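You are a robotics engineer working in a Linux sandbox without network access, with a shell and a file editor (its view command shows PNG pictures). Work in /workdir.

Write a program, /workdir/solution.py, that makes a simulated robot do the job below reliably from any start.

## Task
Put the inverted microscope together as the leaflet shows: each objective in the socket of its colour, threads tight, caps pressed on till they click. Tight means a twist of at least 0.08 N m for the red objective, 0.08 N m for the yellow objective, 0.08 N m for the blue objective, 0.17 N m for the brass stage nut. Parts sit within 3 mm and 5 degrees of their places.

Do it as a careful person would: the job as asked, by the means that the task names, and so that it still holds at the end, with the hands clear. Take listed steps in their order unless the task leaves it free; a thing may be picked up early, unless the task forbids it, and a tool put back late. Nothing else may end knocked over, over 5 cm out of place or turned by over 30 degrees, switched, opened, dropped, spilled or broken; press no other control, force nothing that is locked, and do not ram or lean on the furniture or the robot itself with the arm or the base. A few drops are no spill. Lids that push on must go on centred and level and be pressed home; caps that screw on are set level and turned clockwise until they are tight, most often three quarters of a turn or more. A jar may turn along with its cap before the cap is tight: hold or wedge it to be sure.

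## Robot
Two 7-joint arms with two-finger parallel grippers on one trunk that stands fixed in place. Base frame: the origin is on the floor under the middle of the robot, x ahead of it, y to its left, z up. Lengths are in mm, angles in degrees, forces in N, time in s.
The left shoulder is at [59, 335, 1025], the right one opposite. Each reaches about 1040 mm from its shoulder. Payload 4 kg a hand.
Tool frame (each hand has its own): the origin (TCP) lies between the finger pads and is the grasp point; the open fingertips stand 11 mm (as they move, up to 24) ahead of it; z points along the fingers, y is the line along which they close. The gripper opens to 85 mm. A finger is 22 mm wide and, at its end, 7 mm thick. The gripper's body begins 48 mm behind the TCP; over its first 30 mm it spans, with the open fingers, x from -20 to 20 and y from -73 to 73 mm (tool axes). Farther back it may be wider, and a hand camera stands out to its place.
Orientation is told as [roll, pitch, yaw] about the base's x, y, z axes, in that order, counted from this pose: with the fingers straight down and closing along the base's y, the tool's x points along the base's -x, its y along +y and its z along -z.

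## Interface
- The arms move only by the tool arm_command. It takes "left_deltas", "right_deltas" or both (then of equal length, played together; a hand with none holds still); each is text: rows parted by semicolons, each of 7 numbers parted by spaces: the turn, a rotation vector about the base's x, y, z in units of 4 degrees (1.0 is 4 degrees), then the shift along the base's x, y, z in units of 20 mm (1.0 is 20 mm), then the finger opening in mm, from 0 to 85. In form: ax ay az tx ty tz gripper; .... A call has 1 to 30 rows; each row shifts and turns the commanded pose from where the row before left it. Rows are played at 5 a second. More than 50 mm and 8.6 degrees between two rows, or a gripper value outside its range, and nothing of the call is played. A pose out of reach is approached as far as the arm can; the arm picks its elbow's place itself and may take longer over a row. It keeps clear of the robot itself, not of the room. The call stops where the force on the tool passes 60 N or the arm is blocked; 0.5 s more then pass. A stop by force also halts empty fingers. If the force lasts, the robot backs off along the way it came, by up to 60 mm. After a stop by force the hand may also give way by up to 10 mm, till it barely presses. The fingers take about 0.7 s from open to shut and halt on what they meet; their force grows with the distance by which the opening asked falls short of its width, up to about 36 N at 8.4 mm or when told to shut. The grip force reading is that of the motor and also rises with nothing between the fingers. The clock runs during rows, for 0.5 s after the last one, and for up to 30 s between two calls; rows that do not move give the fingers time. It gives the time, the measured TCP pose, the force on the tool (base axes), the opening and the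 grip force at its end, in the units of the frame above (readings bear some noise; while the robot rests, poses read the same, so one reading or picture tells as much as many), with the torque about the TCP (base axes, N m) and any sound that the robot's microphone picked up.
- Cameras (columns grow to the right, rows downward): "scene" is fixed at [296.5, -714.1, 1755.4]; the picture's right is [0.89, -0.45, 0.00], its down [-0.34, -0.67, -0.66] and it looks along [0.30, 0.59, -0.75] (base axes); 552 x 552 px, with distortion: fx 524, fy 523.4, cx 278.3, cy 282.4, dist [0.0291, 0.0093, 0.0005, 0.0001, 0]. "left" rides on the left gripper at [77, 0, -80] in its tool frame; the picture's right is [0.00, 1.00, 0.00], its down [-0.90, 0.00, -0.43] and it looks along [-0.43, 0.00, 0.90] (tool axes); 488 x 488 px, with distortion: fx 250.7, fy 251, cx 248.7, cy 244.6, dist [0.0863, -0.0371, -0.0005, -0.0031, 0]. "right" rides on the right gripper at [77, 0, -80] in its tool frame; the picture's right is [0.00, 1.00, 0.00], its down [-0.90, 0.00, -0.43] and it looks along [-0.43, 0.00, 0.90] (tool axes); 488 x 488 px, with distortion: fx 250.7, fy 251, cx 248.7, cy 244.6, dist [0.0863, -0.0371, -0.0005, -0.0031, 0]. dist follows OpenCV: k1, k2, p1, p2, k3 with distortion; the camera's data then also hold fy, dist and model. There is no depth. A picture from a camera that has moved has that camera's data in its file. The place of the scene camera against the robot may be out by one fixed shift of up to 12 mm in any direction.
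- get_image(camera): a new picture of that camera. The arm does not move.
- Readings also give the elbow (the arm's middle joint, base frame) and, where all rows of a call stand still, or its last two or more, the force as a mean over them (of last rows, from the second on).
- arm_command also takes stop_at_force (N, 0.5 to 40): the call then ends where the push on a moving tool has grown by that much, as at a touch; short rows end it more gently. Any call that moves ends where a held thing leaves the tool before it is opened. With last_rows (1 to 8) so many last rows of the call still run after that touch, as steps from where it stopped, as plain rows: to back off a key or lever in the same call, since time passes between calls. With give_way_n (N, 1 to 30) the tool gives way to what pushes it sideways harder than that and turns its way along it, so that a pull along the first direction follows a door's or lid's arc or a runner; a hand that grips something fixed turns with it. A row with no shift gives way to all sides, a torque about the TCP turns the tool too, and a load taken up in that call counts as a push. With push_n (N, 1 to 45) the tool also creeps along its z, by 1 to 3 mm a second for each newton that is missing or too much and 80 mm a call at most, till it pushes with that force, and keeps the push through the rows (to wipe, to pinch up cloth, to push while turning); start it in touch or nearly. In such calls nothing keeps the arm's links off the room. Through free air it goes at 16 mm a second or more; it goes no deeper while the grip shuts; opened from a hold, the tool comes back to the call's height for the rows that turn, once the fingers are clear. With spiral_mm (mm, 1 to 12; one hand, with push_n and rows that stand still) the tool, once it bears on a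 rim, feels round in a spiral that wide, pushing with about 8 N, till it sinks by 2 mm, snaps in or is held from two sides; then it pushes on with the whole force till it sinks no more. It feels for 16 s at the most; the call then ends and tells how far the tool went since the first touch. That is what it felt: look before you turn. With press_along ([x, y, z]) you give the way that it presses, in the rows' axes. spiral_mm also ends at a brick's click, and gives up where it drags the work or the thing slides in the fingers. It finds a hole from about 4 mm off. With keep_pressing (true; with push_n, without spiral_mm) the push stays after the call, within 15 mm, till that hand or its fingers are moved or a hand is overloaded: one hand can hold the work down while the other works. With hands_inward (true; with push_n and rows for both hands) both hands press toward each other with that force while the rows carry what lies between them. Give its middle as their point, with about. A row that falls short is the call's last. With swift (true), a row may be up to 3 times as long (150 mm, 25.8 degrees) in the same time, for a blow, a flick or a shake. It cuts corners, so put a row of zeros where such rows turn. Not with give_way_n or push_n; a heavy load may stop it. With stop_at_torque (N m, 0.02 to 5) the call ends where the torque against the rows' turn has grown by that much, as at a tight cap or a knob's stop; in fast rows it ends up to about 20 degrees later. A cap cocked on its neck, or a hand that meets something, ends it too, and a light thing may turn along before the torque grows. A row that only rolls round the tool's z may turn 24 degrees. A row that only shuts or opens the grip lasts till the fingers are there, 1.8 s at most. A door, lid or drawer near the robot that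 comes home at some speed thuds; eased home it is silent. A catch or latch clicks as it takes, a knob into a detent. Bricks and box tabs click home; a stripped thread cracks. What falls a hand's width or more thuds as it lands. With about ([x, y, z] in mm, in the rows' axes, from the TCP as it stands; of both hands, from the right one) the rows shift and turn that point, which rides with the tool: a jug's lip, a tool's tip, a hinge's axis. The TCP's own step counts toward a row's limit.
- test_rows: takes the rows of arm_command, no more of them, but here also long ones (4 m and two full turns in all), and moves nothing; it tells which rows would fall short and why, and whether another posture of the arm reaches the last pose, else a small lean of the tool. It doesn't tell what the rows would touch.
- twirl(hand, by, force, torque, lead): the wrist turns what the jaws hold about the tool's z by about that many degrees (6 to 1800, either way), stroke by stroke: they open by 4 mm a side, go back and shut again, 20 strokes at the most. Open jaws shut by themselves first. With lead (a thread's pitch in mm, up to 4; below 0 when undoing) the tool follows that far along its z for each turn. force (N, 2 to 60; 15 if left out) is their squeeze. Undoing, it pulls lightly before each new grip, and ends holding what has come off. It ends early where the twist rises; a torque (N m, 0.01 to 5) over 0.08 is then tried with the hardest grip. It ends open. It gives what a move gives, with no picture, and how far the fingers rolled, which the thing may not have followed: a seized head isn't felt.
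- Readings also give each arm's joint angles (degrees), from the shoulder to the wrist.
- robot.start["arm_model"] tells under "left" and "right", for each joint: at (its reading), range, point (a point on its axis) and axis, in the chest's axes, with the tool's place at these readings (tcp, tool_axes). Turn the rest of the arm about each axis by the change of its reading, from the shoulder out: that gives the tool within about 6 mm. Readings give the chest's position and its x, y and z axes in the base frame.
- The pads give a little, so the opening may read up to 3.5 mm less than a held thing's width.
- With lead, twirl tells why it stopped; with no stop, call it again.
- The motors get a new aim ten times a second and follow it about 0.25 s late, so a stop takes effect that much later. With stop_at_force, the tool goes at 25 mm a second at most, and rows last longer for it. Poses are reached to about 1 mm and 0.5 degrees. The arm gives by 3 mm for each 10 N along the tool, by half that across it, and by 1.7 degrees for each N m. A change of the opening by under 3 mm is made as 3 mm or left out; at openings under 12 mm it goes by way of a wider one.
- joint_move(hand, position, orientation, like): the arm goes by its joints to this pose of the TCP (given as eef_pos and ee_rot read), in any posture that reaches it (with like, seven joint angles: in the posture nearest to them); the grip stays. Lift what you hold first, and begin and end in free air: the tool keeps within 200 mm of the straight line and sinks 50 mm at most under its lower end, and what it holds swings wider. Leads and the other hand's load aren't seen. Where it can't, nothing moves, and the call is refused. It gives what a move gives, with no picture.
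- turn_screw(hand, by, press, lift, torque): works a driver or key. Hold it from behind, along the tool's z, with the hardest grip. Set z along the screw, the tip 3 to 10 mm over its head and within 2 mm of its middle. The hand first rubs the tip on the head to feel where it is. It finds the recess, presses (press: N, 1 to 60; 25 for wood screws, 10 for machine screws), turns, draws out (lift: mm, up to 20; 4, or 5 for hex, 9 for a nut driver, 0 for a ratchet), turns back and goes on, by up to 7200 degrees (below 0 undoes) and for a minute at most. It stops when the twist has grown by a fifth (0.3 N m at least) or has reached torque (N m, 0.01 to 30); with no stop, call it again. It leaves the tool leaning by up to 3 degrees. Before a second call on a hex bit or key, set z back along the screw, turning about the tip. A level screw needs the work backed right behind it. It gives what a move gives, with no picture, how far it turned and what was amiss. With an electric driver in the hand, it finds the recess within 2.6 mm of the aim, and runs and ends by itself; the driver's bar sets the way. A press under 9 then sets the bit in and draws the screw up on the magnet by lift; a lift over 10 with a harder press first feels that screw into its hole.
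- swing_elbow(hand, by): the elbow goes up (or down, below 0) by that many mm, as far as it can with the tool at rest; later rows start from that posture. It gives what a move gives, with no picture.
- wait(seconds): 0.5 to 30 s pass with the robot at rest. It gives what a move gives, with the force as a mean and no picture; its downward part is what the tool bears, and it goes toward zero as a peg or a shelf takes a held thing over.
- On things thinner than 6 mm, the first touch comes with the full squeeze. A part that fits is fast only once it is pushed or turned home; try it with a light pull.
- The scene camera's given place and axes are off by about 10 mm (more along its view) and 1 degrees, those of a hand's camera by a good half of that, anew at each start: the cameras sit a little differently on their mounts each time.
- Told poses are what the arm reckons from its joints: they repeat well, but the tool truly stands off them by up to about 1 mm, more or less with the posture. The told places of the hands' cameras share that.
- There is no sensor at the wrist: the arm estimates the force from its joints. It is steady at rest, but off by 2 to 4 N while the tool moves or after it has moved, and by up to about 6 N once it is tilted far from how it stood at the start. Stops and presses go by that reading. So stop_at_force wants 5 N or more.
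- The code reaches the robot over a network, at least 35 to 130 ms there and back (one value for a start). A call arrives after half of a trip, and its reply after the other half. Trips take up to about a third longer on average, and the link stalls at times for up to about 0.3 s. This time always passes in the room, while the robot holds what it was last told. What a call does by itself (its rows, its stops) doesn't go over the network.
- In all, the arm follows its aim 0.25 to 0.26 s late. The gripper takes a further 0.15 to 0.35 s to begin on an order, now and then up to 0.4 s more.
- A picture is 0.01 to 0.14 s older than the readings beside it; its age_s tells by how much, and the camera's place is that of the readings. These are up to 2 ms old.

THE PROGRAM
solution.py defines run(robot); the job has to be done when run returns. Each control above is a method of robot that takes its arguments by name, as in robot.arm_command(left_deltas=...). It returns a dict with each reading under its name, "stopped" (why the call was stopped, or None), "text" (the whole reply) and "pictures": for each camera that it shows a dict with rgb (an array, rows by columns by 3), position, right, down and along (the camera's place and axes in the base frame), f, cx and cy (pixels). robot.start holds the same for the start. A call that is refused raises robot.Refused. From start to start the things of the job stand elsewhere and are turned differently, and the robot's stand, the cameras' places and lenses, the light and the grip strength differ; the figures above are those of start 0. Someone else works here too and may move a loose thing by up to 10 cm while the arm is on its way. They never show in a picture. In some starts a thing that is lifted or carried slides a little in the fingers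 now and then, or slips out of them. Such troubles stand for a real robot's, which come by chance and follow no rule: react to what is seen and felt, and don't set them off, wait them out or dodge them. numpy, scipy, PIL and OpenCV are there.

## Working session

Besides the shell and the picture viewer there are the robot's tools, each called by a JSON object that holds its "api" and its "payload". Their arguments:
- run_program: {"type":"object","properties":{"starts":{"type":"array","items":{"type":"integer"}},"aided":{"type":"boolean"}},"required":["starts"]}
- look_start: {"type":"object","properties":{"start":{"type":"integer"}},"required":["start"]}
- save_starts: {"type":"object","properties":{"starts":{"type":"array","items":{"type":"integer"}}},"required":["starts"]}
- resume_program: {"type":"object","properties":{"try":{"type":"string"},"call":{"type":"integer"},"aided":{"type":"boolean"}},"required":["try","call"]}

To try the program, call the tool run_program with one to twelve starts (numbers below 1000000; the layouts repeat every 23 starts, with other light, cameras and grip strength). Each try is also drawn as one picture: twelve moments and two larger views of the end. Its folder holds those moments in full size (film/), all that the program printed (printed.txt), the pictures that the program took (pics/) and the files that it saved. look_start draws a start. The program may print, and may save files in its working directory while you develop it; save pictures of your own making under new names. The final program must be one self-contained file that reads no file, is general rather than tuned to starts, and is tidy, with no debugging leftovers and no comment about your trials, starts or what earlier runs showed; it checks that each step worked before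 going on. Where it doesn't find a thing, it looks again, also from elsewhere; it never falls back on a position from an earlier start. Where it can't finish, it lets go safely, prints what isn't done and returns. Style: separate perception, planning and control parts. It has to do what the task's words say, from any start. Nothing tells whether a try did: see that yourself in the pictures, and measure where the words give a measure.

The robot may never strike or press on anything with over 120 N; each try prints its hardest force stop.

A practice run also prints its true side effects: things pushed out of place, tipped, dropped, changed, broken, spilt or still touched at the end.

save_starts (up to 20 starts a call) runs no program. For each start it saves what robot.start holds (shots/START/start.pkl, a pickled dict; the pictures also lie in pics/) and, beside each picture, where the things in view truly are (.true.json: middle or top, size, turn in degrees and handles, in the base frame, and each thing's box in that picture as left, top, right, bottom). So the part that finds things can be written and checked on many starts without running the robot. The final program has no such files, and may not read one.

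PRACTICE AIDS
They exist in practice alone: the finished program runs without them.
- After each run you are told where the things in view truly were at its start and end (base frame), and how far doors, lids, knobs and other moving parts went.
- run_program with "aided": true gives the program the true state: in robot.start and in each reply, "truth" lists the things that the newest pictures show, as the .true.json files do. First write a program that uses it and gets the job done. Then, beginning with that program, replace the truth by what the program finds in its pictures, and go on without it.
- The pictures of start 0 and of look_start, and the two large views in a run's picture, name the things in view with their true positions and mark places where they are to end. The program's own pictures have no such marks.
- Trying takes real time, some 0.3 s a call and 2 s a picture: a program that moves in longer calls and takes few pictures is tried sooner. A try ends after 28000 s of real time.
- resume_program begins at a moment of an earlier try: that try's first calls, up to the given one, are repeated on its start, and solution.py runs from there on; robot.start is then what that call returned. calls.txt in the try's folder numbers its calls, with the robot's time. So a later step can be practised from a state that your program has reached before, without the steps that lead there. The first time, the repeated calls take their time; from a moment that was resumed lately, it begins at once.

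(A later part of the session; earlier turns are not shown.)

```bash
cd /workdir && sed -n 1621,2100p solution.py
```

```text
# The job
# ======================================================================================

REST = {"left": shift(450, 480, 1200) @ pointing(15, 15), "right": shift(450, -480, 1200) @ pointing(-15, 15)}
WORKPLACE = shift(650, 0, BENCH)           # the middle of the stretch of bench that the arms reach
WAYS = {"right": -1, "left": 1}
ATTEMPTS = 6                               # how many setbacks a part may have
STEPS = 16                                 # and how often it is taken up in all


class Workshop:
    """What is known of the bench, and how the hands get about on it to learn more."""

    def __init__(self, robot):
        self.robot = robot
        self.arms = {side: Arm(robot, side) for side in WAYS}
        self.base, self.parts = leaflet()
        self.fixtures = [solid.at(WORKPLACE) for solid in (BENCH_TOP, UNSEEN)]
        self.easel = WORKPLACE @ EASEL_AT
        self.surveys = 0
        self.album = []                      # pictures of the bench as it was at first

    def solids(self, but=None):
        return [solid for thing in [self.base, *self.parts] if thing is not but for solid in thing.solids]

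    def stands(self):
        """The rack, the rest and the holder, placed by the parts that were found in them."""
        kept = [part for part in self.parts if part.home is not None]
        stands = [solid.at(part.home) for part in kept for solid in part.kind.stand]
        feet = [part.home[:3, 3] for part in kept if part.kind.level == STOPPER.level]
        if feet:
            stands.append(RACK.at(shift(np.mean(feet, 0)) @ turn(bearing(feet[-1] - feet[0]) * Z)))
        return stands

    def obstacles(self, but=None):
        return self.solids(but) + self.stands() + self.fixtures + [EASEL.at(self.easel)]

    def free_spots(self, part):
        """A few places on the bench, between those where things were kept, with room to set a part down."""
        homes = [other.home[:3, 3] for other in self.parts if other.home is not None]
        spots = [np.r_[(a + b)[:2] / 2, BENCH] for a, b in itertools.combinations_with_replacement(homes, 2)]
        solids, size = self.obstacles(part), norm(part.kind.hull - part.kind.middle, axis=1).max()
        solids, rated, chosen = [solid for solid in solids if solid.pose[2, 3] > BENCH], [], []
        borders = ConvexHull(np.array(homes)[:, :2]).equations
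        for spot in spots:
            stretch = min(abs(norm(spot - shoulder) - 540) for shoulder in SHOULDERS.values())
            room = min(gap(spot[None], size, solids, 45), 2 * (20 - size - (borders @ [*spot[:2], 1]).max()))
            rated.append((stretch / 8 + norm(spot - part.pose[:3, 3]) / 15 - room, spot))
        for _, spot in sorted(rated, key=lambda r: r[0]):
            if all(norm(spot - other) > 60 for other in chosen):
                chosen.append(spot)
        return chosen[:5]

    def perches(self, part):
        """A cloud of the points at which the middle of a fallen part may be: just off the bench or other things."""
        axes = np.arange(-200, 330, 6), np.arange(-950, 950, 6), np.arange(8, 190, 9)
        points = apply(self.base.pose, np.stack(np.meshgrid(*axes), -1).reshape(-1, 3))
        room = points[:, 2] - BENCH
        for solid in self.solids(part) + self.stands():
            room = np.minimum(room, solid.distance(points))
        return points[(room > 3) & (room < max(norm(part.kind.soles, axis=1)) + 5)]

    def travel(self, arm, goal, part=None, held=None):
        """Take a hand to a pose around all obstacles; gently if it carries a part, whose pose in it is `held`."""
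        load = apply(held, part.kind.hull) if part else NO_LOAD
        poses = route(arm.side, arm.pose, goal, max(arm.opening, arm.width), self.obstacles(part), load)
        if poses is None:
            raise NoWay(f"there is no clear way for the {arm.side} hand")
        shares = (0.5, 1) if part else (1,)
        arm.move([pose for a, b in zip([arm.aim, *poses], poses) for pose in between(a, b, shares)])

    def use(self, side):
        """The arm of that side in a sound posture, with the other one out of its way."""
        for arm in self.arms.values():
            if arm.twisted:
                with suppress(Setback):
                    self.travel(arm, REST[arm.side])
                arm.unwind(REST[arm.side])
            elif arm.side != side and norm((arm.pose - REST[arm.side])[:3, 3]) > 20:
                self.travel(arm, REST[arm.side])
        return self.arms.get(side)

    def look_from(self, arm, tool):
        """A list with a picture taken at a pose of the tool, or an empty one if the hand cannot get there."""
        if tool is not None and clearance(arm.side, tool, OPEN, self.obstacles()) > BERTH:
            with suppress(NoWay):
                arm.opening = OPEN
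                self.travel(arm, tool)
                return [arm.look()]
        return []

    def look_at(self, arm, target, distance, *angles):
        return self.look_from(arm, viewpoint(arm.side, target, distance, self.obstacles(), *angles))

    def overviews(self):
        """Pictures of the whole workplace: first the scene camera's, then the hands'."""
        yield View(self.robot.get_image(camera="scene")["pictures"]["scene"], np.zeros(6))
        for y, (side, way) in itertools.product((100, 350), WAYS.items()):
            yield from self.look_at(self.use(side), apply(WORKPLACE, (0, y * way, 0)), 420, 0, 30)

    def find_base(self):
        sightings = (spot_base(view, WORKPLACE[:2, 3], (250, 500)) for view in self.overviews())
        self.base.pose = next((pose for pose in sightings if pose is not None), None)
        if self.base.pose is None:
            raise Setback("the microscope's base is nowhere to be seen")

    def calibrate(self, arm):
        """Learn how a hand's camera sits on its mount, and where the base is, from views of the base."""
        views, sightings = [], []
        for x, y, heading, lean in ((20, 0, 100, 25), (-10, -100, 45, 30), (-40, 0, 0, 45),
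                                    (-10, 100, -45, 30), (20, 0, -100, 25), (60, 0, 0, 20)):
            for view in self.look_at(arm, apply(self.base.pose, (x, y, 90)), 260, heading, lean):
                pose = spot_base(view, self.base.pose[:2, 3], (90, 90))
                if pose is not None:
                    views.append(view)
                    sightings.append(pose)
        if len(views) < 3:
            raise Setback(f"the {arm.side} camera does not make out the microscope's base")
        self.base.pose = fit_mount(views, sightings)
        self.base.views += views

    def chart(self, side):
        """A chart of the bench on one side of the base. Each survey takes it from other places."""
        arm, way, views = self.use(side), WAYS[side], []
        aside = apply(turn(137 * self.surveys * Z), 50 * X * (self.surveys > 0))
        for x, y, z, heading in ((70, 170, 140, 0), (50, 240, 0, 60), (-70, 310, 0, 0), (50, 380, 0, -60)):
            views += self.look_at(arm, apply(self.base.pose, aside + (x, y * way, z)), 340 - z / 2, heading * way, 20)
        return Chart(views, self.base.pose @ shift(10, 340 * way, 0), (260, 270))

    def survey(self):
        """Look the bench over: forget the parts that are gone, and find those that stand as they are kept."""
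        charts, loose = [self.chart(side) for side in WAYS], [part for part in self.parts if not part.done]
        self.surveys += 1
        self.easel = spot_easel(charts[-1].views, self.base.pose)
        for part in (part for part in loose if part.pose is not None):
            views = min(charts, key=lambda chart: norm((chart.frame - part.pose)[:3, 3])).views
            part.pose = fit(part.kind, part.pose, views, FLAT, (2, 2), self.solids(part))
            if support(part.kind, part.pose, views, self.solids(part)) < SEEN:
                part.lose()
        for bar in (0.8, SEEN):
            kinds = dict.fromkeys(part.kind for part in loose if part.pose is None)
            matches = [(share, pose, kind) for kind in kinds for chart in charts
                       for share, pose in chart.find(kind, [*self.solids(), EASEL.at(self.easel)]) if share > bar]
            matches.sort(key=lambda match: (match[2] is STOPPER, -match[0]))    # any dark bore looks like the stopper
            for share, pose, kind in matches:
                part = next((p for p in loose if p.kind is kind and p.pose is None), None)
                if part and gap(apply(pose, [(0, 0, kind.height / 2)]), 0, self.solids()) > 6:
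                    part.pose, part.home = pose, pose if part.home is None else part.home
        return [view for chart in charts for view in chart.views]

    def scenery(self, part):
        """All that shows in a picture beside a part."""
        patches = [patch.at(other.pose) for other in self.parts for patch in other.kind.patches
                   if other is not part and other.pose is not None]
        return self.solids(part) + self.stands() + patches + [EASEL.at(self.easel)]

    def examine(self, part):
        """Look at a part from close by and all round, and correct its pose. Gives the merit of that pose."""
        middle, views = apply(part.pose, part.kind.middle), []
        sides = sorted(WAYS, key=lambda side: abs(norm(middle - SHOULDERS[side]) - 580))
        for side, angles in itertools.product(sides, ((130, 20), (70, 5), (0, -5), (-70, 5), (-130, 20), (0, 35))):
            if len(views) < 5:
                views += self.look_at(self.use(side), middle, 160 + part.kind.radius, *angles)
        if len(views) < 2:
            return 0
        search = Search(part.kind, views, self.scenery(part))
        for _ in range(3):
            merit, part.pose = search.best(apply(part.pose, part.kind.middle), part.pose)
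            if merit > SURE:
                break
        if part.kind.recess:
            part.pose = true_way_up(part.kind, part.pose, views)
        part.examined = True
        if part.engaged:
            part.pose = shift((part.pose - part.place)[:3, 3]) @ part.place
        return merit

    def leads(self, part, search):
        """Poses that a lost part may have, the likeliest first, each with the merit that would settle the matter."""
        if part.pose is not None:
            yield part.pose, LIKELY + 0.05
        if norm((part.trail - part.place)[:3, 3]) < part.kind.entry + 40:
            yield part.place, SURE
        below = apply(lowered(part.kind, part.trail, search.known), part.kind.middle)
        rated = [search.best(seed, part.trail) for seed in (below, *search.seeds(self.perches(part), below, 5))]
        rated.sort(key=lambda pair: part.doubt(pair[1]) - pair[0])
        yield from ((pose, SURE) for _, pose in rated[:4])

    def trace(self, part, views):
        """Find a lost part in whatever pose it lies: roughly in wide views, then from close by."""
        search, found = Search(part.kind, views, self.scenery(part)), []
        for pose, enough in self.leads(part, search):
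            if all(norm((pose - other)[:3, 3]) > 20 for _, other in found):
                part.pose = pose
                merit = self.examine(part) + 0.2 * search.agreement(part.pose) - 0.05 - part.doubt(part.pose)
                found.append((merit, part.pose))
                if merit > enough:
                    break
        merit, pose = max(found, key=lambda pair: pair[0])
        bar = LIKELY - 0.05 * np.clip(part.setbacks - 1, 0, 3)
        part.pose, part.trail = (pose, None) if merit > bar else (None, part.trail)

    def retake_album(self):
        """New pictures from the places of the first ones, each of which knows what has changed in it."""
        ignored = [solid.at(pose) for part in self.parts for pose in (part.home, part.pose) if pose is not None
                   for solid in part.kind.solids]
        for (side, arm), earlier in itertools.product(self.arms.items(), self.album):
            for view in self.look_from(self.use(side), earlier.tool) if earlier.mount is arm.mount else ():
                view.compare(earlier, ignored)
                yield view

    def look_again(self):
        """Survey the bench anew, and trace each part that has been lost."""
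        views = self.survey()
        lost = [part for part in self.parts if part.trail is not None]
        if any(part.pose is None for part in lost):
            views = [*self.retake_album(), *views[self.surveys % 2::2]]
        for part in sorted(lost, key=lambda part: (part.pose is None, -part.kind.radius)):
            self.trace(part, views)

    def take_stock(self):
        """Find the base and all parts."""
        for arm in self.arms.values():
            with suppress(Setback):
                arm.unwind(REST[arm.side])
        self.find_base()
        self.fixtures = [solid.at(self.base.pose) for solid in (BENCH_TOP, UNSEEN)]
        self.easel = self.base.pose @ EASEL_AT
        for side in ("left", "right"):
            self.calibrate(self.use(side))
        while self.surveys < 3 and any(part.pose is None for part in self.parts):
            self.album = self.survey()
        self.fixtures = [BENCH_TOP.at(self.base.pose)]
        for side, (x, y) in itertools.product(reversed(WAYS), ((-150, 0), (60, 0), (0, 560), (0, 700))):
            self.album += self.look_at(self.use(side), apply(self.base.pose, (x, y * WAYS[side], 50)), 330, 0, 20)

    def measure(self, arm, thing):
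        """Refine the pose of a thing in the microscope by the camera of the hand that will work on it."""
        if sum(view.mount is arm.mount for view in thing.views) < 2:
            top = apply(thing.pose, thing.kind.edges.point.mean(0))
            thing.views += self.look_at(arm, top, 170, 30) + self.look_at(arm, top, 170, -30)
        views = [view for view in thing.views if view.mount is arm.mount]
        if views:
            thing.pose = fit(thing.kind, thing.pose, views, FLAT, (4, 2, 2), self.solids(thing))


class Handling:
    """A hand's dealings with one part, from the grasp to the release."""

    def __init__(self, shop, part, pick):
        self.shop, self.part, self.kind = shop, part, part.kind
        self.pick, self.grip, self.arm = pick, pick.grip, shop.use(pick.side)
        self.origin = part.pose
        self.held = None                     # the part's pose in the tool's frame, while it is in the hand

    def close_on(self, tool):
        """Go gently to a pose around the part, and shut the jaws."""
        arm = self.arm
        if arm.touch(tool, 4, 8) and norm((arm.pose - tool)[:3, 3]) > 2.5:
            raise Setback("the fingers met something on their way to it")
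        arm.jaws(self.grip.shut)
        if not arm.holds(self.grip):
            raise Setback("the fingers did not close on it")

    def take_over(self, pose):
        self.origin = self.part.pose = pose
        self.part.misses.clear()
        self.held = along_pads(inv(self.arm.pose) @ pose @ self.pick.grasp) @ inv(self.pick.grasp)

    def lift(self):
        arm, aside = self.arm, sidestep(self.part, self.shop.solids(self.part))
        if aside.any():
            arm.move(arm.line(shift(aside) @ arm.aim, 4))
        arm.move(arm.line(lifted(arm.aim, self.part), 8))

    def carry(self, tool):
        self.shop.travel(self.arm, within_reach(self.arm.side, tool), self.part, self.held)
        if not self.arm.holds(self.grip):
            raise Setback("it slipped out of the fingers")

    def put_down(self, goal):
        """Carry the part over a pose and lower it until it rests."""
        arm, tool = self.arm, goal @ inv(self.held)
        self.carry(shift(0, 0, self.kind.lift) @ tool)
        arm.touch(shift(0, 0, -15) @ tool, 2.5, 6)
        if self.kind.level and (arm.pose - tool)[2, 3] > 3:
            arm.feel_for_hole(-Z, 8)
        self.part.pose, self.held = goal, None

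    def let_go(self):
        """Open the jaws and draw the fingers back the way they point."""
        self.arm.jaws(self.grip.loose)
        self.arm.move(self.arm.line(within_reach(self.arm.side, self.arm.pose @ shift(0, 0, -DRAW)), 8))

    def back_out(self):
        """After a setback, put a part that is still held back where it came from, and get the hand clear."""
        arm, part = self.arm, self.part
        if self.held is not None:
            part.pose = arm.pose @ self.held
            away = within_reach(arm.side, shift((self.kind.entry + HOVER) * part.up) @ arm.pose)
            try:
                if arm.holds(self.grip) and not arm.touch(away, 4, 15):
                    self.put_down(part.home if replace(part, pose=self.origin).engaged else self.origin)
            except Setback:
                if arm.holds(self.grip):
                    arm.touch(shift(0, 0, BENCH - arm.pose[2, 3]) @ arm.pose, 4, 8)
                part.pose = arm.pose @ self.held
        self.let_go()

    def perform(self):
        try:
            self.work()
        except Setback:
            self.part.fumbles.append(self.origin @ self.pick.grasp)
            self.back_out()
            raise
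        self.let_go()
        self.inspect()


class Righting(Handling):
    """Takes a part as it lies and sets it down in a better pose."""

    def __init__(self, shop, part, pick, goal):
        super().__init__(shop, part, pick)
        self.goal = goal

    def work(self):
        tool = self.part.pose @ self.pick.grasp
        self.arm.opening = self.grip.loose
        self.shop.travel(self.arm, tool @ shift(0, 0, -DRAW))
        self.close_on(tool)
        self.take_over(self.part.pose)
        self.lift()
        self.put_down(self.goal)

    def inspect(self):
        if self.shop.examine(self.part) < LIKELY:
            raise Setback("it did not stay where it was set down")
        if angle(self.part.pose[:3, 2], self.goal[:3, 2]) > 5:
            self.part.fumbles.append(self.origin @ self.pick.grasp)


class Fitting(Handling):
    """Takes a part to its place and fastens it there."""

    def __init__(self, shop, part, pick, place):
        super().__init__(shop, part, pick)
        shop.measure(self.arm, part.parent)
        self.place, self.goal = place, part.place @ place.grasp @ inv(pick.grasp)
        self.clicks = self.arm.clicks

    def work(self):
        arm, kind, goal = self.arm, self.kind, self.goal
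        on_thread = kind.fastening == "screw" and self.part.engaged
        first_view = self.take()
        if not on_thread:
            self.lift()
            self.carry(raised(goal @ inv(self.held), goal, kind.entry + HOVER + 20))
            self.held = track_in_hand(kind, self.held, first_view, arm.look())
            arm.move(arm.line(raised(goal @ inv(self.held), goal, kind.entry + HOVER), 10))
            insert(arm, goal, self.held, kind)
        if kind.fastening == "screw":
            screw_down(arm, shift((arm.pose @ self.held - goal)[:3, 3]) @ goal, kind.travel, self.place)
        self.part.pose, self.held = goal @ turn(-kind.sag * Y), None
        if kind.fastening == "click":
            self.click()

    def take(self):
        """Look at the part from close by and close the jaws on it. Gives a picture of it in the grip."""
        arm, part, kind, pose = self.arm, self.part, self.kind, self.part.pose
        arm.opening = self.grip.loose if part.engaged else self.grip.wide
        self.shop.travel(arm, standoff(arm.side, pose @ self.pick.grasp, part))
        if not part.engaged:
            views, screens = [arm.look()], self.shop.solids(part)
            seen = fit(kind, pose, views, FLAT, (7, 4, 2, 2), screens)
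            if support(kind, seen, views, screens) > SEEN:
                pose = seen
            elif not part.examined:
                raise Setback("it is no longer where it was")
        arm.move(arm.line(slid_off(pose @ self.pick.grasp, part), 15))
        self.close_on(pose @ self.pick.grasp)
        view, model = arm.look(), squeezed(kind, inv(self.pick.grasp), arm.width)
        self.take_over(fit(model, pose, [view], (0.3, 0.3, 0.01, 0.01, 0.01, 0.3), (5, 3, 2)))
        return view

    def click(self):
        """Press a held cap home: in the grip as far as that holds, then with the fingertips on its top."""
        arm, kind, pose = self.arm, self.kind, self.part.pose
        if arm.clicks == self.clicks:
            press(arm, pose[:3, 2], 0.9 * arm.read("finger_force"), 2.5)
        arm.jaws(self.grip.loose)
        if arm.clicks > self.clicks:
            return
        arm.move(arm.line(raised(arm.pose, pose, kind.height - self.grip.low + 8), 8))
        arm.jaws(kind.rim)
        if not any(press_on_top(arm, pose, on_top(kind, self.place)) for _ in range(3)):
            raise Setback("it does not click")

    def let_go(self):
        """Open the jaws a little and lift them off the part."""
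        arm, part = self.arm, self.part
        arm.jaws(max(self.grip.loose, arm.opening))
        arm.move([*arm.line(within_reach(arm.side, slid_off(arm.pose, part)), 8), standoff(arm.side, arm.pose, part)])

    def inspect(self):
        """See that the part sits in its place, unless its click has told so; twice if the first look leaves doubt."""
        part, screens = self.part, self.shop.solids(self.part)
        if self.kind.fastening != "click":
            part.views = [self.arm.look()]
            part.pose = fit(self.kind, part.pose, part.views, FLAT, screens=screens)
            if not support(self.kind, part.pose, part.views, screens) > SEEN:
                self.shop.measure(self.arm, part)
            if not (support(self.kind, part.pose, part.views, screens) > GLIMPSED and part.within(2.5)):
                part.lose()
                raise Setback("it does not sit in its place")
        part.done = True


def next_step(shop, part):
    """What to do with a part: fit it if it stands ready, else right it, else fit it as it lies."""
    if part.pose is None:
        raise Setback("it is nowhere to be seen")
    part.misses.append(part.pose)
    solids = shop.obstacles(part)
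    transfer = plan_transfer(part, solids)
    lean = min(angle(sole, -part.pose[2, :3]) for sole in [-Z, *part.kind.footings])
    ready = part.engaged or lean < 5 * (1 + len(part.fumbles))
    for daring in (0, 3, 6):                 # in a tight spot the fingers have to brush past things
        shrunk = [solid.shrunk(daring) for solid in solids]
        move = not (ready and transfer) and plan_righting(part, shop.free_spots(part), shrunk)
        if move:
            return Righting(shop, part, *move)
        if transfer:
            return Fitting(shop, part, *transfer)
    raise Setback("no hand can take it from where it lies")


def install(shop, part):
    """Put one part in its place. After a setback it is looked for anew, unless it is known to be in its socket."""
    unsure = part.pose is None
    for _ in range(STEPS):
        try:
            if unsure:
                part.lose()
                shop.look_again()
                if part.kind.fastening == "set" and part.within(2.5):
                    part.pose, part.done = part.place, True
            unsure = part.engaged
            if not part.done:
                next_step(shop, part).perform()
        except Setback as setback:
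            print(f"{part.kind.name}: {setback}")
            part.setbacks += 1
            unsure = unsure or not part.engaged
        if part.done:
            return
        if part.setbacks == ATTEMPTS:
            break
    raise Setback(f"the {part.kind.name} could not be put in its place")


def run(robot):
    shop = Workshop(robot)
    try:
        shop.take_stock()
        for part in shop.parts:
            install(shop, part)
    except Setback as setback:
        print(f"Giving up: {setback}")
    with suppress(Setback):
        shop.use(None)
    left = [part.kind.name for part in shop.parts if not part.done]
    print("Not done: " + ", ".join(left) if left else "The microscope is assembled.")
```

{"api": "run_program", "payload": {"starts": [82,83,84,85,86,87,88]}}

```text
start 82: the program ran to its end; ended at 2034 s after 893 calls; force stops 0; side effects: none; picture: runs/036_start82/film.png
truly, at the start (base frame, mm): stage plate middle [555.0, 466.0, 925.0], turned -77.0 degrees; blue dish ring middle [501.0, 644.0, 908.0], turned -98.0 degrees; pink culture dish middle [647.0, 497.0, 906.0], turned -91.0 degrees; binocular head middle [608.0, 29.0, 941.0], turned -98.0 degrees; eyepiece middle [513.0, -2.0, 926.0], turned -63.0 degrees; eyepiece middle [631.0, -154.0, 926.0], turned -50.0 degrees; lamp pillar middle [786.0, 81.0, 994.0], turned -61.0 degrees; condenser middle [688.0, -69.0, 928.0], turned -45.0 degrees; green filter middle [643.0, -210.0, 906.0], turned -66.0 degrees; red objective middle [409.0, 434.0, 923.0], turned -77.0 degrees; yellow objective middle [421.0, 386.0, 927.0], turned -77.0 degrees; blue objective middle [398.0, 483.0, 931.0], turned -77.0 degrees; black socket stopper middle [432.0, 337.0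, 916.0], turned -77.0 degrees; brass stage nut middle [397.0, 645.0, 908.0], turned -61.0 degrees; brass stage nut middle [396.0, 551.0, 908.0], turned -60.0 degrees; grey eyecup middle [599.0, -102.0, 908.0], turned -72.0 degrees
truly, at the end (base frame, mm): stage plate middle [643.0, 235.0, 1039.0], turned -77.0 degrees; blue dish ring middle [643.0, 234.0, 1039.0], turned -137.0 degrees; pink culture dish middle [644.0, 235.0, 1049.0], turned -111.0 degrees; binocular head middle [491.0, 199.0, 1037.0], turned -77.0 degrees; eyepiece middle [450.0, 221.0, 1071.0], turned -59.0 degrees; eyepiece middle [464.0, 161.0, 1071.0], turned -46.0 degrees; lamp pillar middle [685.0, 244.0, 1054.0], turned -77.0 degrees; condenser middle [641.0, 234.0, 1133.0], turned -30.0 degrees; brass stage nut middle [658.0, 166.0, 1044.0], turned -74.0 degrees; grey eyecup middle [446.0, 157.0, 1092.0], turned -81.0 degrees; red port cap middle [516.0, 205.0, 1056.0], turned -40.0 degrees; lamp house middle [640.0, 234.0, 1181.0], turned -30.0 degrees; lens holder middle [415.0, 410.0, 905.0], turned -77.0 degrees; stage rest middle [555.0, 466.0, 907.0], turned -77.0 degrees
brass stage nut: the fingers did not close on it
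green filter: the left arm was stopped: stopped in row 5 (left hand): the held thing left the tool; the commanded pose is now the measured one
green filter: there is no clear way for the left hand
green filter: there is no clear way for the left hand
green filter: there is no clear way for the left hand
The microscope is assembled.

start 83: the program ran to its end; ended at 1619 s after 699 calls; force stops 0; side effects: none; picture: runs/036_start83/film.png
truly, at the start (base frame, mm): stage plate middle [714.0, -115.0, 925.0], turned -124.0 degrees; blue dish ring middle [888.0, -28.0, 908.0], turned -128.0 degrees; pink culture dish middle [817.0, -171.0, 906.0], turned -123.0 degrees; binocular head middle [393.0, -386.0, 941.0], turned -115.0 degrees; eyepiece middle [357.0, -506.0, 926.0], turned -132.0 degrees; eyepiece middle [322.0, -553.0, 926.0], turned -142.0 degrees; lamp pillar middle [583.0, -546.0, 994.0], turned -93.0 degrees; condenser middle [436.0, -586.0, 928.0], turned -99.0 degrees; green filter middle [321.0, -688.0, 906.0], turned -115.0 degrees; red objective middle [613.0, -60.0, 923.0], turned -134.0 degrees; yellow objective middle [578.0, -95.0, 927.0], turned -134.0 degrees; blue objective middle [648.0, -24.0, 931.0], turned -134.0 degrees; black socket stopper middle [543.0, -131.0, 916.0], turned -134.0 degrees; brass stage nut middle [662.0, 46.0, 908.0], turned -150.0 degrees; brass stage nut middle [703.0, 25.0, 908.0], turned -125.0 degrees; grey eyecup middle [284.0, -601.0, 908.0], turned -103.0 degrees
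truly, at the end (base frame, mm): stage plate middle [618.0, -329.0, 1039.0], turned -127.0 degrees; blue dish ring middle [618.0, -330.0, 1039.0], turned -139.0 degrees; pink culture dish middle [617.0, -330.0, 1049.0], turned -122.0 degrees; binocular head middle [492.0, -235.0, 1037.0], turned -126.0 degrees; eyepiece middle [446.0, -240.0, 1071.0], turned -138.0 degrees; eyepiece middle [482.0, -190.0, 1071.0], turned -138.0 degrees; lamp pillar middle [652.0, -355.0, 1054.0], turned -127.0 degrees; condenser middle [616.0, -328.0, 1133.0], turned -79.0 degrees; black socket stopper middle [564.0, -289.0, 982.0], turned -175.0 degrees; brass stage nut middle [659.0, -272.0, 1044.0], turned -178.0 degrees; brass stage nut middle [576.0, -385.0, 1044.0], turned -156.0 degrees; grey eyecup middle [468.0, -179.0, 1092.0], turned -57.0 degrees; grey eyecup middle [431.0, -229.0, 1092.0], turned 155.0 degrees; red port cap middle [514.0, -251.0, 1056.0], turned 147.0 degrees; lamp house middle [615.0, -327.0, 1181.0], turned -108.0 degrees; pillar holder middle [607.0, -547.0, 927.0], turned -93.0 degrees
brass stage nut: the fingers did not close on it
The microscope is assembled.

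start 84: the program ran to its end; ended at 2493 s after 1036 calls; force stops 0; side effects: none; picture: runs/036_start84/film.png
truly, at the start (base frame, mm): stage plate middle [704.0, 182.0, 925.0], turned -107.0 degrees; blue dish ring middle [740.0, 379.0, 908.0], turned -95.0 degrees; pink culture dish middle [824.0, 128.0, 906.0], turned -98.0 degrees; binocular head middle [500.0, -180.0, 941.0], turned -97.0 degrees; eyepiece middle [542.0, -320.0, 926.0], turned -124.0 degrees; eyepiece middle [533.0, -389.0, 926.0], turned -102.0 degrees; lamp pillar middle [665.0, -235.0, 994.0], turned -99.0 degrees; condenser middle [638.0, -333.0, 928.0], turned -124.0 degrees; green filter middle [582.0, -422.0, 906.0], turned -75.0 degrees; red objective middle [591.0, 269.0, 923.0], turned -93.0 degrees; yellow objective middle [588.0, 219.0, 927.0], turned -93.0 degrees; blue objective middle [593.0, 319.0, 931.0], turned -93.0 degrees; black socket stopper middle [586.0, 169.0, 916.0], turned -93.0 degrees; brass stage nut middle [592.0, 378.0, 908.0], turned -98.0 degrees; brass stage nut middle [655.0, 399.0, 908.0], turned -120.0 degrees; grey eyecup middle [451.0, -371.0, 908.0], turned -97.0 degrees
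truly, at the end (base frame, mm): stage plate middle [695.0, -40.0, 1039.0], turned -101.0 degrees; blue dish ring middle [695.0, -40.0, 1039.0], turned -125.0 degrees; pink culture dish middle [695.0, -39.0, 1049.0], turned -108.0 degrees; binocular head middle [542.0, -10.0, 1037.0], turned -101.0 degrees; eyepiece middle [501.0, -33.0, 1071.0], turned -84.0 degrees; eyepiece middle [513.0, 28.0, 1071.0], turned -67.0 degrees; lamp pillar middle [737.0, -47.0, 1054.0], turned -101.0 degrees; condenser middle [693.0, -39.0, 1133.0], turned -112.0 degrees; black socket stopper middle [630.0, -26.0, 982.0], turned -102.0 degrees; brass stage nut middle [708.0, 30.0, 1044.0], turned -47.0 degrees; brass stage nut middle [681.0, -108.0, 1044.0], turned -124.0 degrees; grey eyecup middle [484.0, -30.0, 1092.0], turned -87.0 degrees; grey eyecup middle [496.0, 31.0, 1092.0], turned -93.0 degrees; red port cap middle [567.0, -15.0, 1056.0], turned -72.0 degrees; lamp house middle [692.0, -38.0, 1181.0], turned -110.0 degrees; lens holder middle [590.0, 244.0, 905.0], turned -93.0 degrees
red objective: the right arm was stopped: stopped in row 5 (right hand): the held thing left the tool; the commanded pose is now the measured one
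brass stage nut: the left arm was stopped: stopped in row 5 (left hand): the held thing left the tool; the commanded pose is now the measured one
binocular head: the right arm was stopped: stopped in row 4 (right hand): the held thing left the tool; the commanded pose is now the measured one
binocular head: it does not go in
eyepiece: it does not go in
green filter: the right arm was stopped: stopped in row 5 (right hand): the held thing left the tool; the commanded pose is now the measured one
The microscope is assembled.

start 85: the program ran to its end; ended at 1470 s after 621 calls; force stops 0; side effects: none; picture: runs/036_start85/film.png
truly, at the start (base frame, mm): stage plate middle [627.0, 366.0, 925.0], turned -92.0 degrees; blue dish ring middle [615.0, 596.0, 908.0], turned -58.0 degrees; pink culture dish middle [749.0, 423.0, 906.0], turned -74.0 degrees; binocular head middle [611.0, -20.0, 941.0], turned -91.0 degrees; eyepiece middle [697.0, -194.0, 926.0], turned -84.0 degrees; eyepiece middle [641.0, -150.0, 926.0], turned -96.0 degrees; lamp pillar middle [754.0, -51.0, 994.0], turned -80.0 degrees; condenser middle [776.0, -162.0, 928.0], turned -96.0 degrees; green filter middle [602.0, -233.0, 906.0], turned -106.0 degrees; red objective middle [498.0, 387.0, 923.0], turned -80.0 degrees; yellow objective middle [507.0, 338.0, 927.0], turned -80.0 degrees; blue objective middle [489.0, 436.0, 931.0], turned -80.0 degrees; black socket stopper middle [516.0, 288.0, 916.0], turned -80.0 degrees; brass stage nut middle [481.0, 569.0, 908.0], turned -97.0 degrees; brass stage nut middle [488.0, 507.0, 908.0], turned -70.0 degrees; grey eyecup middle [529.0, -227.0, 908.0], turned -82.0 degrees
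truly, at the end (base frame, mm): stage plate middle [683.0, 155.0, 1039.0], turned -86.0 degrees; blue dish ring middle [683.0, 155.0, 1039.0], turned -98.0 degrees; pink culture dish middle [683.0, 155.0, 1049.0], turned -94.0 degrees; binocular head middle [527.0, 145.0, 1037.0], turned -86.0 degrees; eyepiece middle [494.0, 112.0, 1071.0], turned -69.0 degrees; eyepiece middle [490.0, 173.0, 1071.0], turned -70.0 degrees; lamp pillar middle [726.0, 159.0, 1054.0], turned -86.0 degrees; condenser middle [681.0, 155.0, 1133.0], turned -86.0 degrees; black socket stopper middle [617.0, 151.0, 982.0], turned -80.0 degrees; brass stage nut middle [678.0, 225.0, 1044.0], turned -108.0 degrees; brass stage nut middle [688.0, 86.0, 1044.0], turned -83.0 degrees; grey eyecup middle [473.0, 172.0, 1092.0], turned -68.0 degrees; grey eyecup middle [476.0, 110.0, 1092.0], turned -46.0 degrees; red port cap middle [554.0, 146.0, 1056.0], turned -76.0 degrees; lamp house middle [681.0, 155.0, 1181.0], turned -67.0 degrees; lens holder middle [503.0, 362.0, 905.0], turned -80.0 degrees
The microscope is assembled.

start 86: the program ran to its end; ended at 2248 s after 991 calls; force stops 0; side effects: none; picture: runs/036_start86/film.png
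truly, at the start (base frame, mm): stage plate middle [654.0, 335.0, 925.0], turned -91.0 degrees; blue dish ring middle [722.0, 497.0, 908.0], turned -90.0 degrees; pink culture dish middle [784.0, 348.0, 906.0], turned -83.0 degrees; binocular head middle [546.0, -123.0, 941.0], turned -65.0 degrees; eyepiece middle [661.0, -123.0, 926.0], turned -127.0 degrees; eyepiece middle [650.0, -251.0, 926.0], turned -104.0 degrees; lamp pillar middle [801.0, -114.0, 994.0], turned -88.0 degrees; condenser middle [714.0, -237.0, 928.0], turned -86.0 degrees; green filter middle [602.0, -312.0, 906.0], turned -78.0 degrees; red objective middle [532.0, 326.0, 923.0], turned -102.0 degrees; yellow objective middle [522.0, 277.0, 927.0], turned -102.0 degrees; blue objective middle [543.0, 375.0, 931.0], turned -102.0 degrees; black socket stopper middle [511.0, 228.0, 916.0], turned -102.0 degrees; brass stage nut middle [512.0, 456.0, 908.0], turned -110.0 degrees; brass stage nut middle [630.0, 508.0, 908.0], turned -54.0 degrees; grey eyecup middle [545.0, -272.0, 908.0], turned -110.0 degrees
truly, at the end (base frame, mm): stage plate middle [693.0, 82.0, 1039.0], turned -90.0 degrees; blue dish ring middle [693.0, 81.0, 1039.0], turned -121.0 degrees; pink culture dish middle [693.0, 81.0, 1049.0], turned -103.0 degrees; binocular head middle [537.0, 82.0, 1037.0], turned -90.0 degrees; eyepiece middle [502.0, 113.0, 1071.0], turned -151.0 degrees; eyepiece middle [502.0, 51.0, 1071.0], turned -74.0 degrees; lamp pillar middle [736.0, 83.0, 1054.0], turned -90.0 degrees; condenser middle [691.0, 83.0, 1133.0], turned -81.0 degrees; green filter middle [690.0, 83.0, 1164.0], turned -57.0 degrees; red objective middle [660.0, 116.0, 989.0], turned -58.0 degrees; blue objective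 middle [660.0, 50.0, 997.0], turned -95.0 degrees; black socket stopper middle [627.0, 83.0, 982.0], turned -112.0 degrees; brass stage nut middle [693.0, 153.0, 1044.0], turned -117.0 degrees; brass stage nut middle [693.0, 13.0, 1044.0], turned -63.0 degrees; grey eyecup middle [484.0, 113.0, 1092.0], turned -90.0 degrees; grey eyecup middle [485.0, 51.0, 1092.0], turned -55.0 degrees
stage plate: the left arm was stopped: stopped in row 4 (left hand): the held thing left the tool; the commanded pose is now the measured one
stage plate: the left arm was stopped: stopped in row 5 (left hand): the held thing left the tool; the commanded pose is now the measured one
stage plate: the left arm was stopped: stopped in row 5 (left hand): the held thing left the tool; the commanded pose is now the measured one
brass stage nut: the left arm was stopped: stopped in row 5 (left hand): the held thing left the tool; the commanded pose is now the measured one
brass stage nut: the fingers did not close on it
eyepiece: the right arm was stopped: stopped in row 5 (right hand): the held thing left the tool; the commanded pose is now the measured one
The microscope is assembled.

start 87: the program ran to its end; ended at 1575 s after 700 calls; force stops 0; side effects: none; picture: runs/036_start87/film.png
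truly, at the start (base frame, mm): stage plate middle [604.0, 345.0, 925.0], turned -85.0 degrees; blue dish ring middle [679.0, 514.0, 908.0], turned -82.0 degrees; pink culture dish middle [724.0, 367.0, 906.0], turned -67.0 degrees; binocular head middle [527.0, -14.0, 941.0], turned -85.0 degrees; eyepiece middle [607.0, -172.0, 926.0], turned -95.0 degrees; eyepiece middle [602.0, -103.0, 926.0], turned -117.0 degrees; lamp pillar middle [747.0, -51.0, 994.0], turned -66.0 degrees; condenser middle [669.0, -170.0, 928.0], turned -84.0 degrees; green filter middle [593.0, -289.0, 906.0], turned -83.0 degrees; red objective middle [498.0, 425.0, 923.0], turned -87.0 degrees; yellow objective middle [501.0, 375.0, 927.0], turned -87.0 degrees; blue objective middle [495.0, 475.0, 931.0], turned -87.0 degrees; black socket stopper middle [504.0, 325.0, 916.0], turned -87.0 degrees; brass stage nut middle [489.0, 576.0, 908.0], turned -120.0 degrees; brass stage nut middle [565.0, 549.0, 908.0], turned -84.0 degrees; grey eyecup middle [516.0, -221.0, 908.0], turned -99.0 degrees
truly, at the end (base frame, mm): stage plate middle [677.0, 144.0, 1039.0], turned -86.0 degrees; blue dish ring middle [677.0, 145.0, 1039.0], turned -111.0 degrees; pink culture dish middle [677.0, 145.0, 1049.0], turned -77.0 degrees; binocular head middle [520.0, 135.0, 1037.0], turned -86.0 degrees; eyepiece middle [483.0, 164.0, 1071.0], turned -77.0 degrees; eyepiece middle [487.0, 103.0, 1071.0], turned -94.0 degrees; lamp pillar middle [719.0, 147.0, 1054.0], turned -86.0 degrees; condenser middle [674.0, 144.0, 1133.0], turned -75.0 degrees; red objective middle [641.0, 175.0, 989.0], turned -44.0 degrees; blue objective middle [645.0, 110.0, 997.0], turned -83.0 degrees; black socket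 stopper middle [610.0, 140.0, 982.0], turned -107.0 degrees; brass stage nut middle [672.0, 214.0, 1044.0], turned -131.0 degrees; brass stage nut middle [680.0, 75.0, 1044.0], turned -86.0 degrees; grey eyecup middle [466.0, 163.0, 1092.0], turned -79.0 degrees; grey eyecup middle [470.0, 101.0, 1092.0], turned -49.0 degrees; red port cap middle [547.0, 137.0, 1056.0], turned -66.0 degrees
brass stage nut: the fingers did not close on it
The microscope is assembled.

start 88: the program ran to its end; ended at 1594 s after 658 calls; force stops 0; side effects: none; picture: runs/036_start88/film.png
truly, at the start (base frame, mm): stage plate middle [609.0, 355.0, 925.0], turned -81.0 degrees; blue dish ring middle [709.0, 577.0, 908.0], turned -91.0 degrees; pink culture dish middle [720.0, 449.0, 906.0], turned -96.0 degrees; binocular head middle [649.0, -17.0, 941.0], turned -120.0 degrees; eyepiece middle [532.0, -103.0, 926.0], turned -84.0 degrees; eyepiece middle [615.0, -147.0, 926.0], turned -100.0 degrees; lamp pillar middle [819.0, -30.0, 994.0], turned -54.0 degrees; condenser middle [695.0, -163.0, 928.0], turned -89.0 degrees; green filter middle [706.0, -262.0, 906.0], turned -80.0 degrees; red objective middle [480.0, 428.0, 923.0], turned -84.0 degrees; yellow objective middle [485.0, 378.0, 927.0], turned -84.0 degrees; blue objective middle [475.0, 477.0, 931.0], turned -84.0 degrees; black socket stopper middle [490.0, 328.0, 916.0], turned -84.0 degrees; brass stage nut middle [592.0, 507.0, 908.0], turned -64.0 degrees; brass stage nut middle [599.0, 590.0, 908.0], turned -66.0 degrees; grey eyecup middle [597.0, -250.0, 908.0], turned -98.0 degrees
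truly, at the end (base frame, mm): stage plate middle [681.0, 152.0, 1039.0], turned -85.0 degrees; blue dish ring middle [681.0, 152.0, 1039.0], turned -120.0 degrees; pink culture dish middle [681.0, 152.0, 1049.0], turned -115.0 degrees; binocular head middle [525.0, 141.0, 1037.0], turned -86.0 degrees; eyepiece middle [493.0, 107.0, 1071.0], turned -75.0 degrees; eyepiece middle [488.0, 169.0, 1071.0], turned -88.0 degrees; lamp pillar middle [724.0, 156.0, 1054.0], turned -86.0 degrees; condenser middle [679.0, 152.0, 1133.0], turned -69.0 degrees; green filter middle [679.0, 152.0, 1164.0], turned -60.0 degrees; blue objective middle [650.0, 117.0, 997.0], turned -78.0 degrees; black socket stopper middle [615.0, 148.0, 982.0], turned -104.0 degrees; brass stage nut middle [676.0, 222.0, 1044.0], turned -67.0 degrees; brass stage nut middle [686.0, 83.0, 1044.0], turned -68.0 degrees; grey eyecup middle [471.0, 168.0, 1092.0], turned -74.0 degrees; grey eyecup middle [475.0, 106.0, 1092.0], turned -80.0 degrees; red port cap middle [552.0, 143.0, 1056.0], turned -60.0 degrees
The microscope is assembled.
```

```bash
cd /workdir; md5sum solution.py; ls runs/036_start82 runs/036_start82/film; ls runs/036_start82/pics | wc -l; tail -5 runs/036_start82/calls.txt | cut -c1-250
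```

```text
d9e8edb757d79fa9656a0caea6d3f36c  solution.py
runs/036_start82:
calls.txt
film
film.png
pics
printed.txt
solution.py

runs/036_start82/film:
00_0s.png
01_50s.png
02_116s.png
03_191s.png
04_296s.png
05_463s.png
06_725s.png
07_906s.png
08_1122s.png
09_1386s.png
10_1708s.png
11_2034s.png
388
889 2027.0 s arm_command
890 2028.2 s arm_command
891 2029.0 s arm_command
892 2030.9 s arm_command
893 2033.7 s arm_command
```

View /workdir/runs/036_start82/film.png

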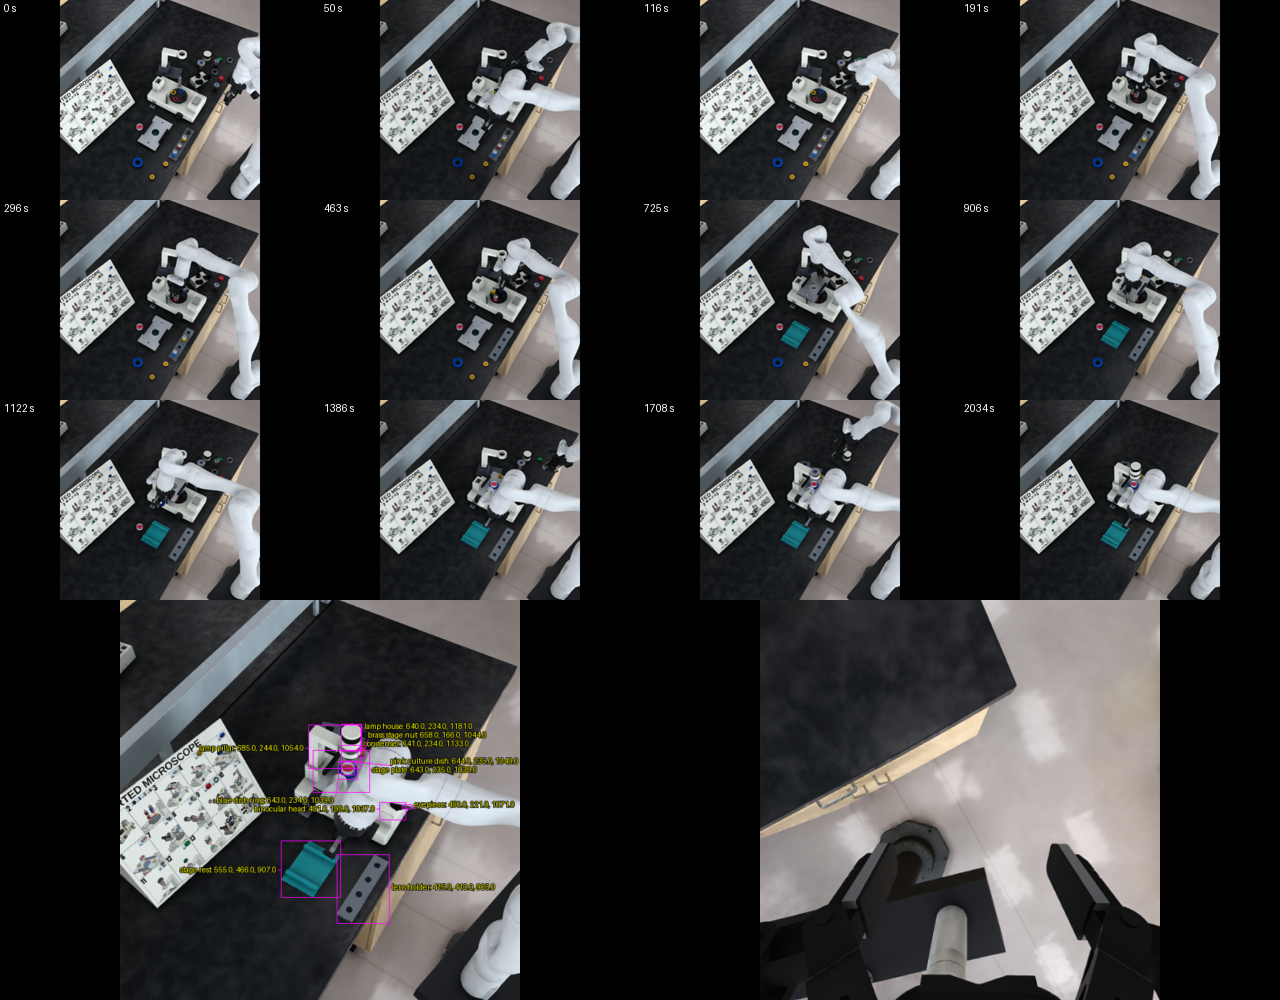

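```bash
cd /workdir && cat dev/up.py; for s in 82 83 84 85 86 87 88; do echo $s $(ls runs/036_start$s/pics/*.png | sed 's/.*\///' | sort -n | tail -8); done
```

```text
# up.py RUNDIR call,call,... [crop]  pictures of a final-build run by call number
import sys,glob,cv2,numpy as np
d='/workdir/runs/'+sys.argv[1]
calls=[int(l.split()[0]) for l in open(d+'/calls.txt') if 'get_image' in l]
F=sorted((f for f in glob.glob(d+'/pics/*.png') if '/000_' not in f),key=lambda f:int(f.split('/')[-1].split('_')[0]))
print(len(calls),len(F),F[:2])
ims=[]
for n in map(int,sys.argv[2].split(',')):
    i=[k for k,c in enumerate(calls) if c>=n][0];im=cv2.imread(F[i])
    if len(sys.argv)>3: im=im[170:430,120:380]
    im=cv2.resize((255*(im/255.)**.8).astype('uint8'),(330,330),interpolation=cv2.INTER_AREA);cv2.putText(im,str(calls[i]),(4,16),0,.5,(0,255,255),1);ims.append(im)
while len(ims)%4: ims.append(0*ims[0])
cv2.imwrite('/workdir/v/a.png',np.vstack([np.hstack(ims[i:i+4]) for i in range(0,len(ims),4)]))
82 915_right.png 918_left.png 922_left.png 926_left.png 936_left.png 939_left.png 943_left.png 947_left.png
83 720_right.png 722_right.png 726_right.png 730_right.png 736_right.png 738_right.png 742_right.png 747_right.png
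84 1064_right.png 1066_right.png 1070_right.png 1075_right.png 1082_right.png 1084_right.png 1088_right.png 1092_right.png
85 637_left.png 639_left.png 643_left.png 647_left.png 657_left.png 659_left.png 663_left.png 667_left.png
86 1017_left.png 1021_left.png 1029_left.png 1032_right.png 1034_right.png 1036_right.png 1040_right.png 1044_right.png
87 721_left.png 724_left.png 728_left.png 732_left.png 739_left.png 741_left.png 745_left.png 749_left.png
88 677_left.png 681_left.png 689_left.png 692_right.png 694_right.png 696_right.png 700_right.png 704_right.png
```

```bash
cd /workdir && cat > dev/fl.py <<'E'
# fl.py RUN  the picture after the filter was set, for each start
import sys,glob,cv2,numpy as np
ims=[]
for d in sorted(glob.glob('/workdir/runs/%s_*'%sys.argv[1])):
    F=sorted(glob.glob(d+'/pics/*.png'),key=lambda f:int(f.split('/')[-1].split('_')[0]))[-12:]
    N=[int(f.split('/')[-1].split('_')[0]) for f in F]
    i=max(k for k in range(1,len(F)) if N[k]-N[k-1]>=6 and k<len(F)-2)
    im=cv2.imread(F[i])[130:430,95:395];im=cv2.resize(im,(330,330));cv2.putText(im,d[-7:]+' '+str(N[i]),(4,16),0,.5,(0,255,255),1);ims.append(im)
while len(ims)%4: ims.append(0*ims[0])
cv2.imwrite('/workdir/v/a.png',np.vstack([np.hstack(ims[i:i+4]) for i in range(0,len(ims),4)]))
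E
python dev/fl.py 036
```

```text
(no output)
```

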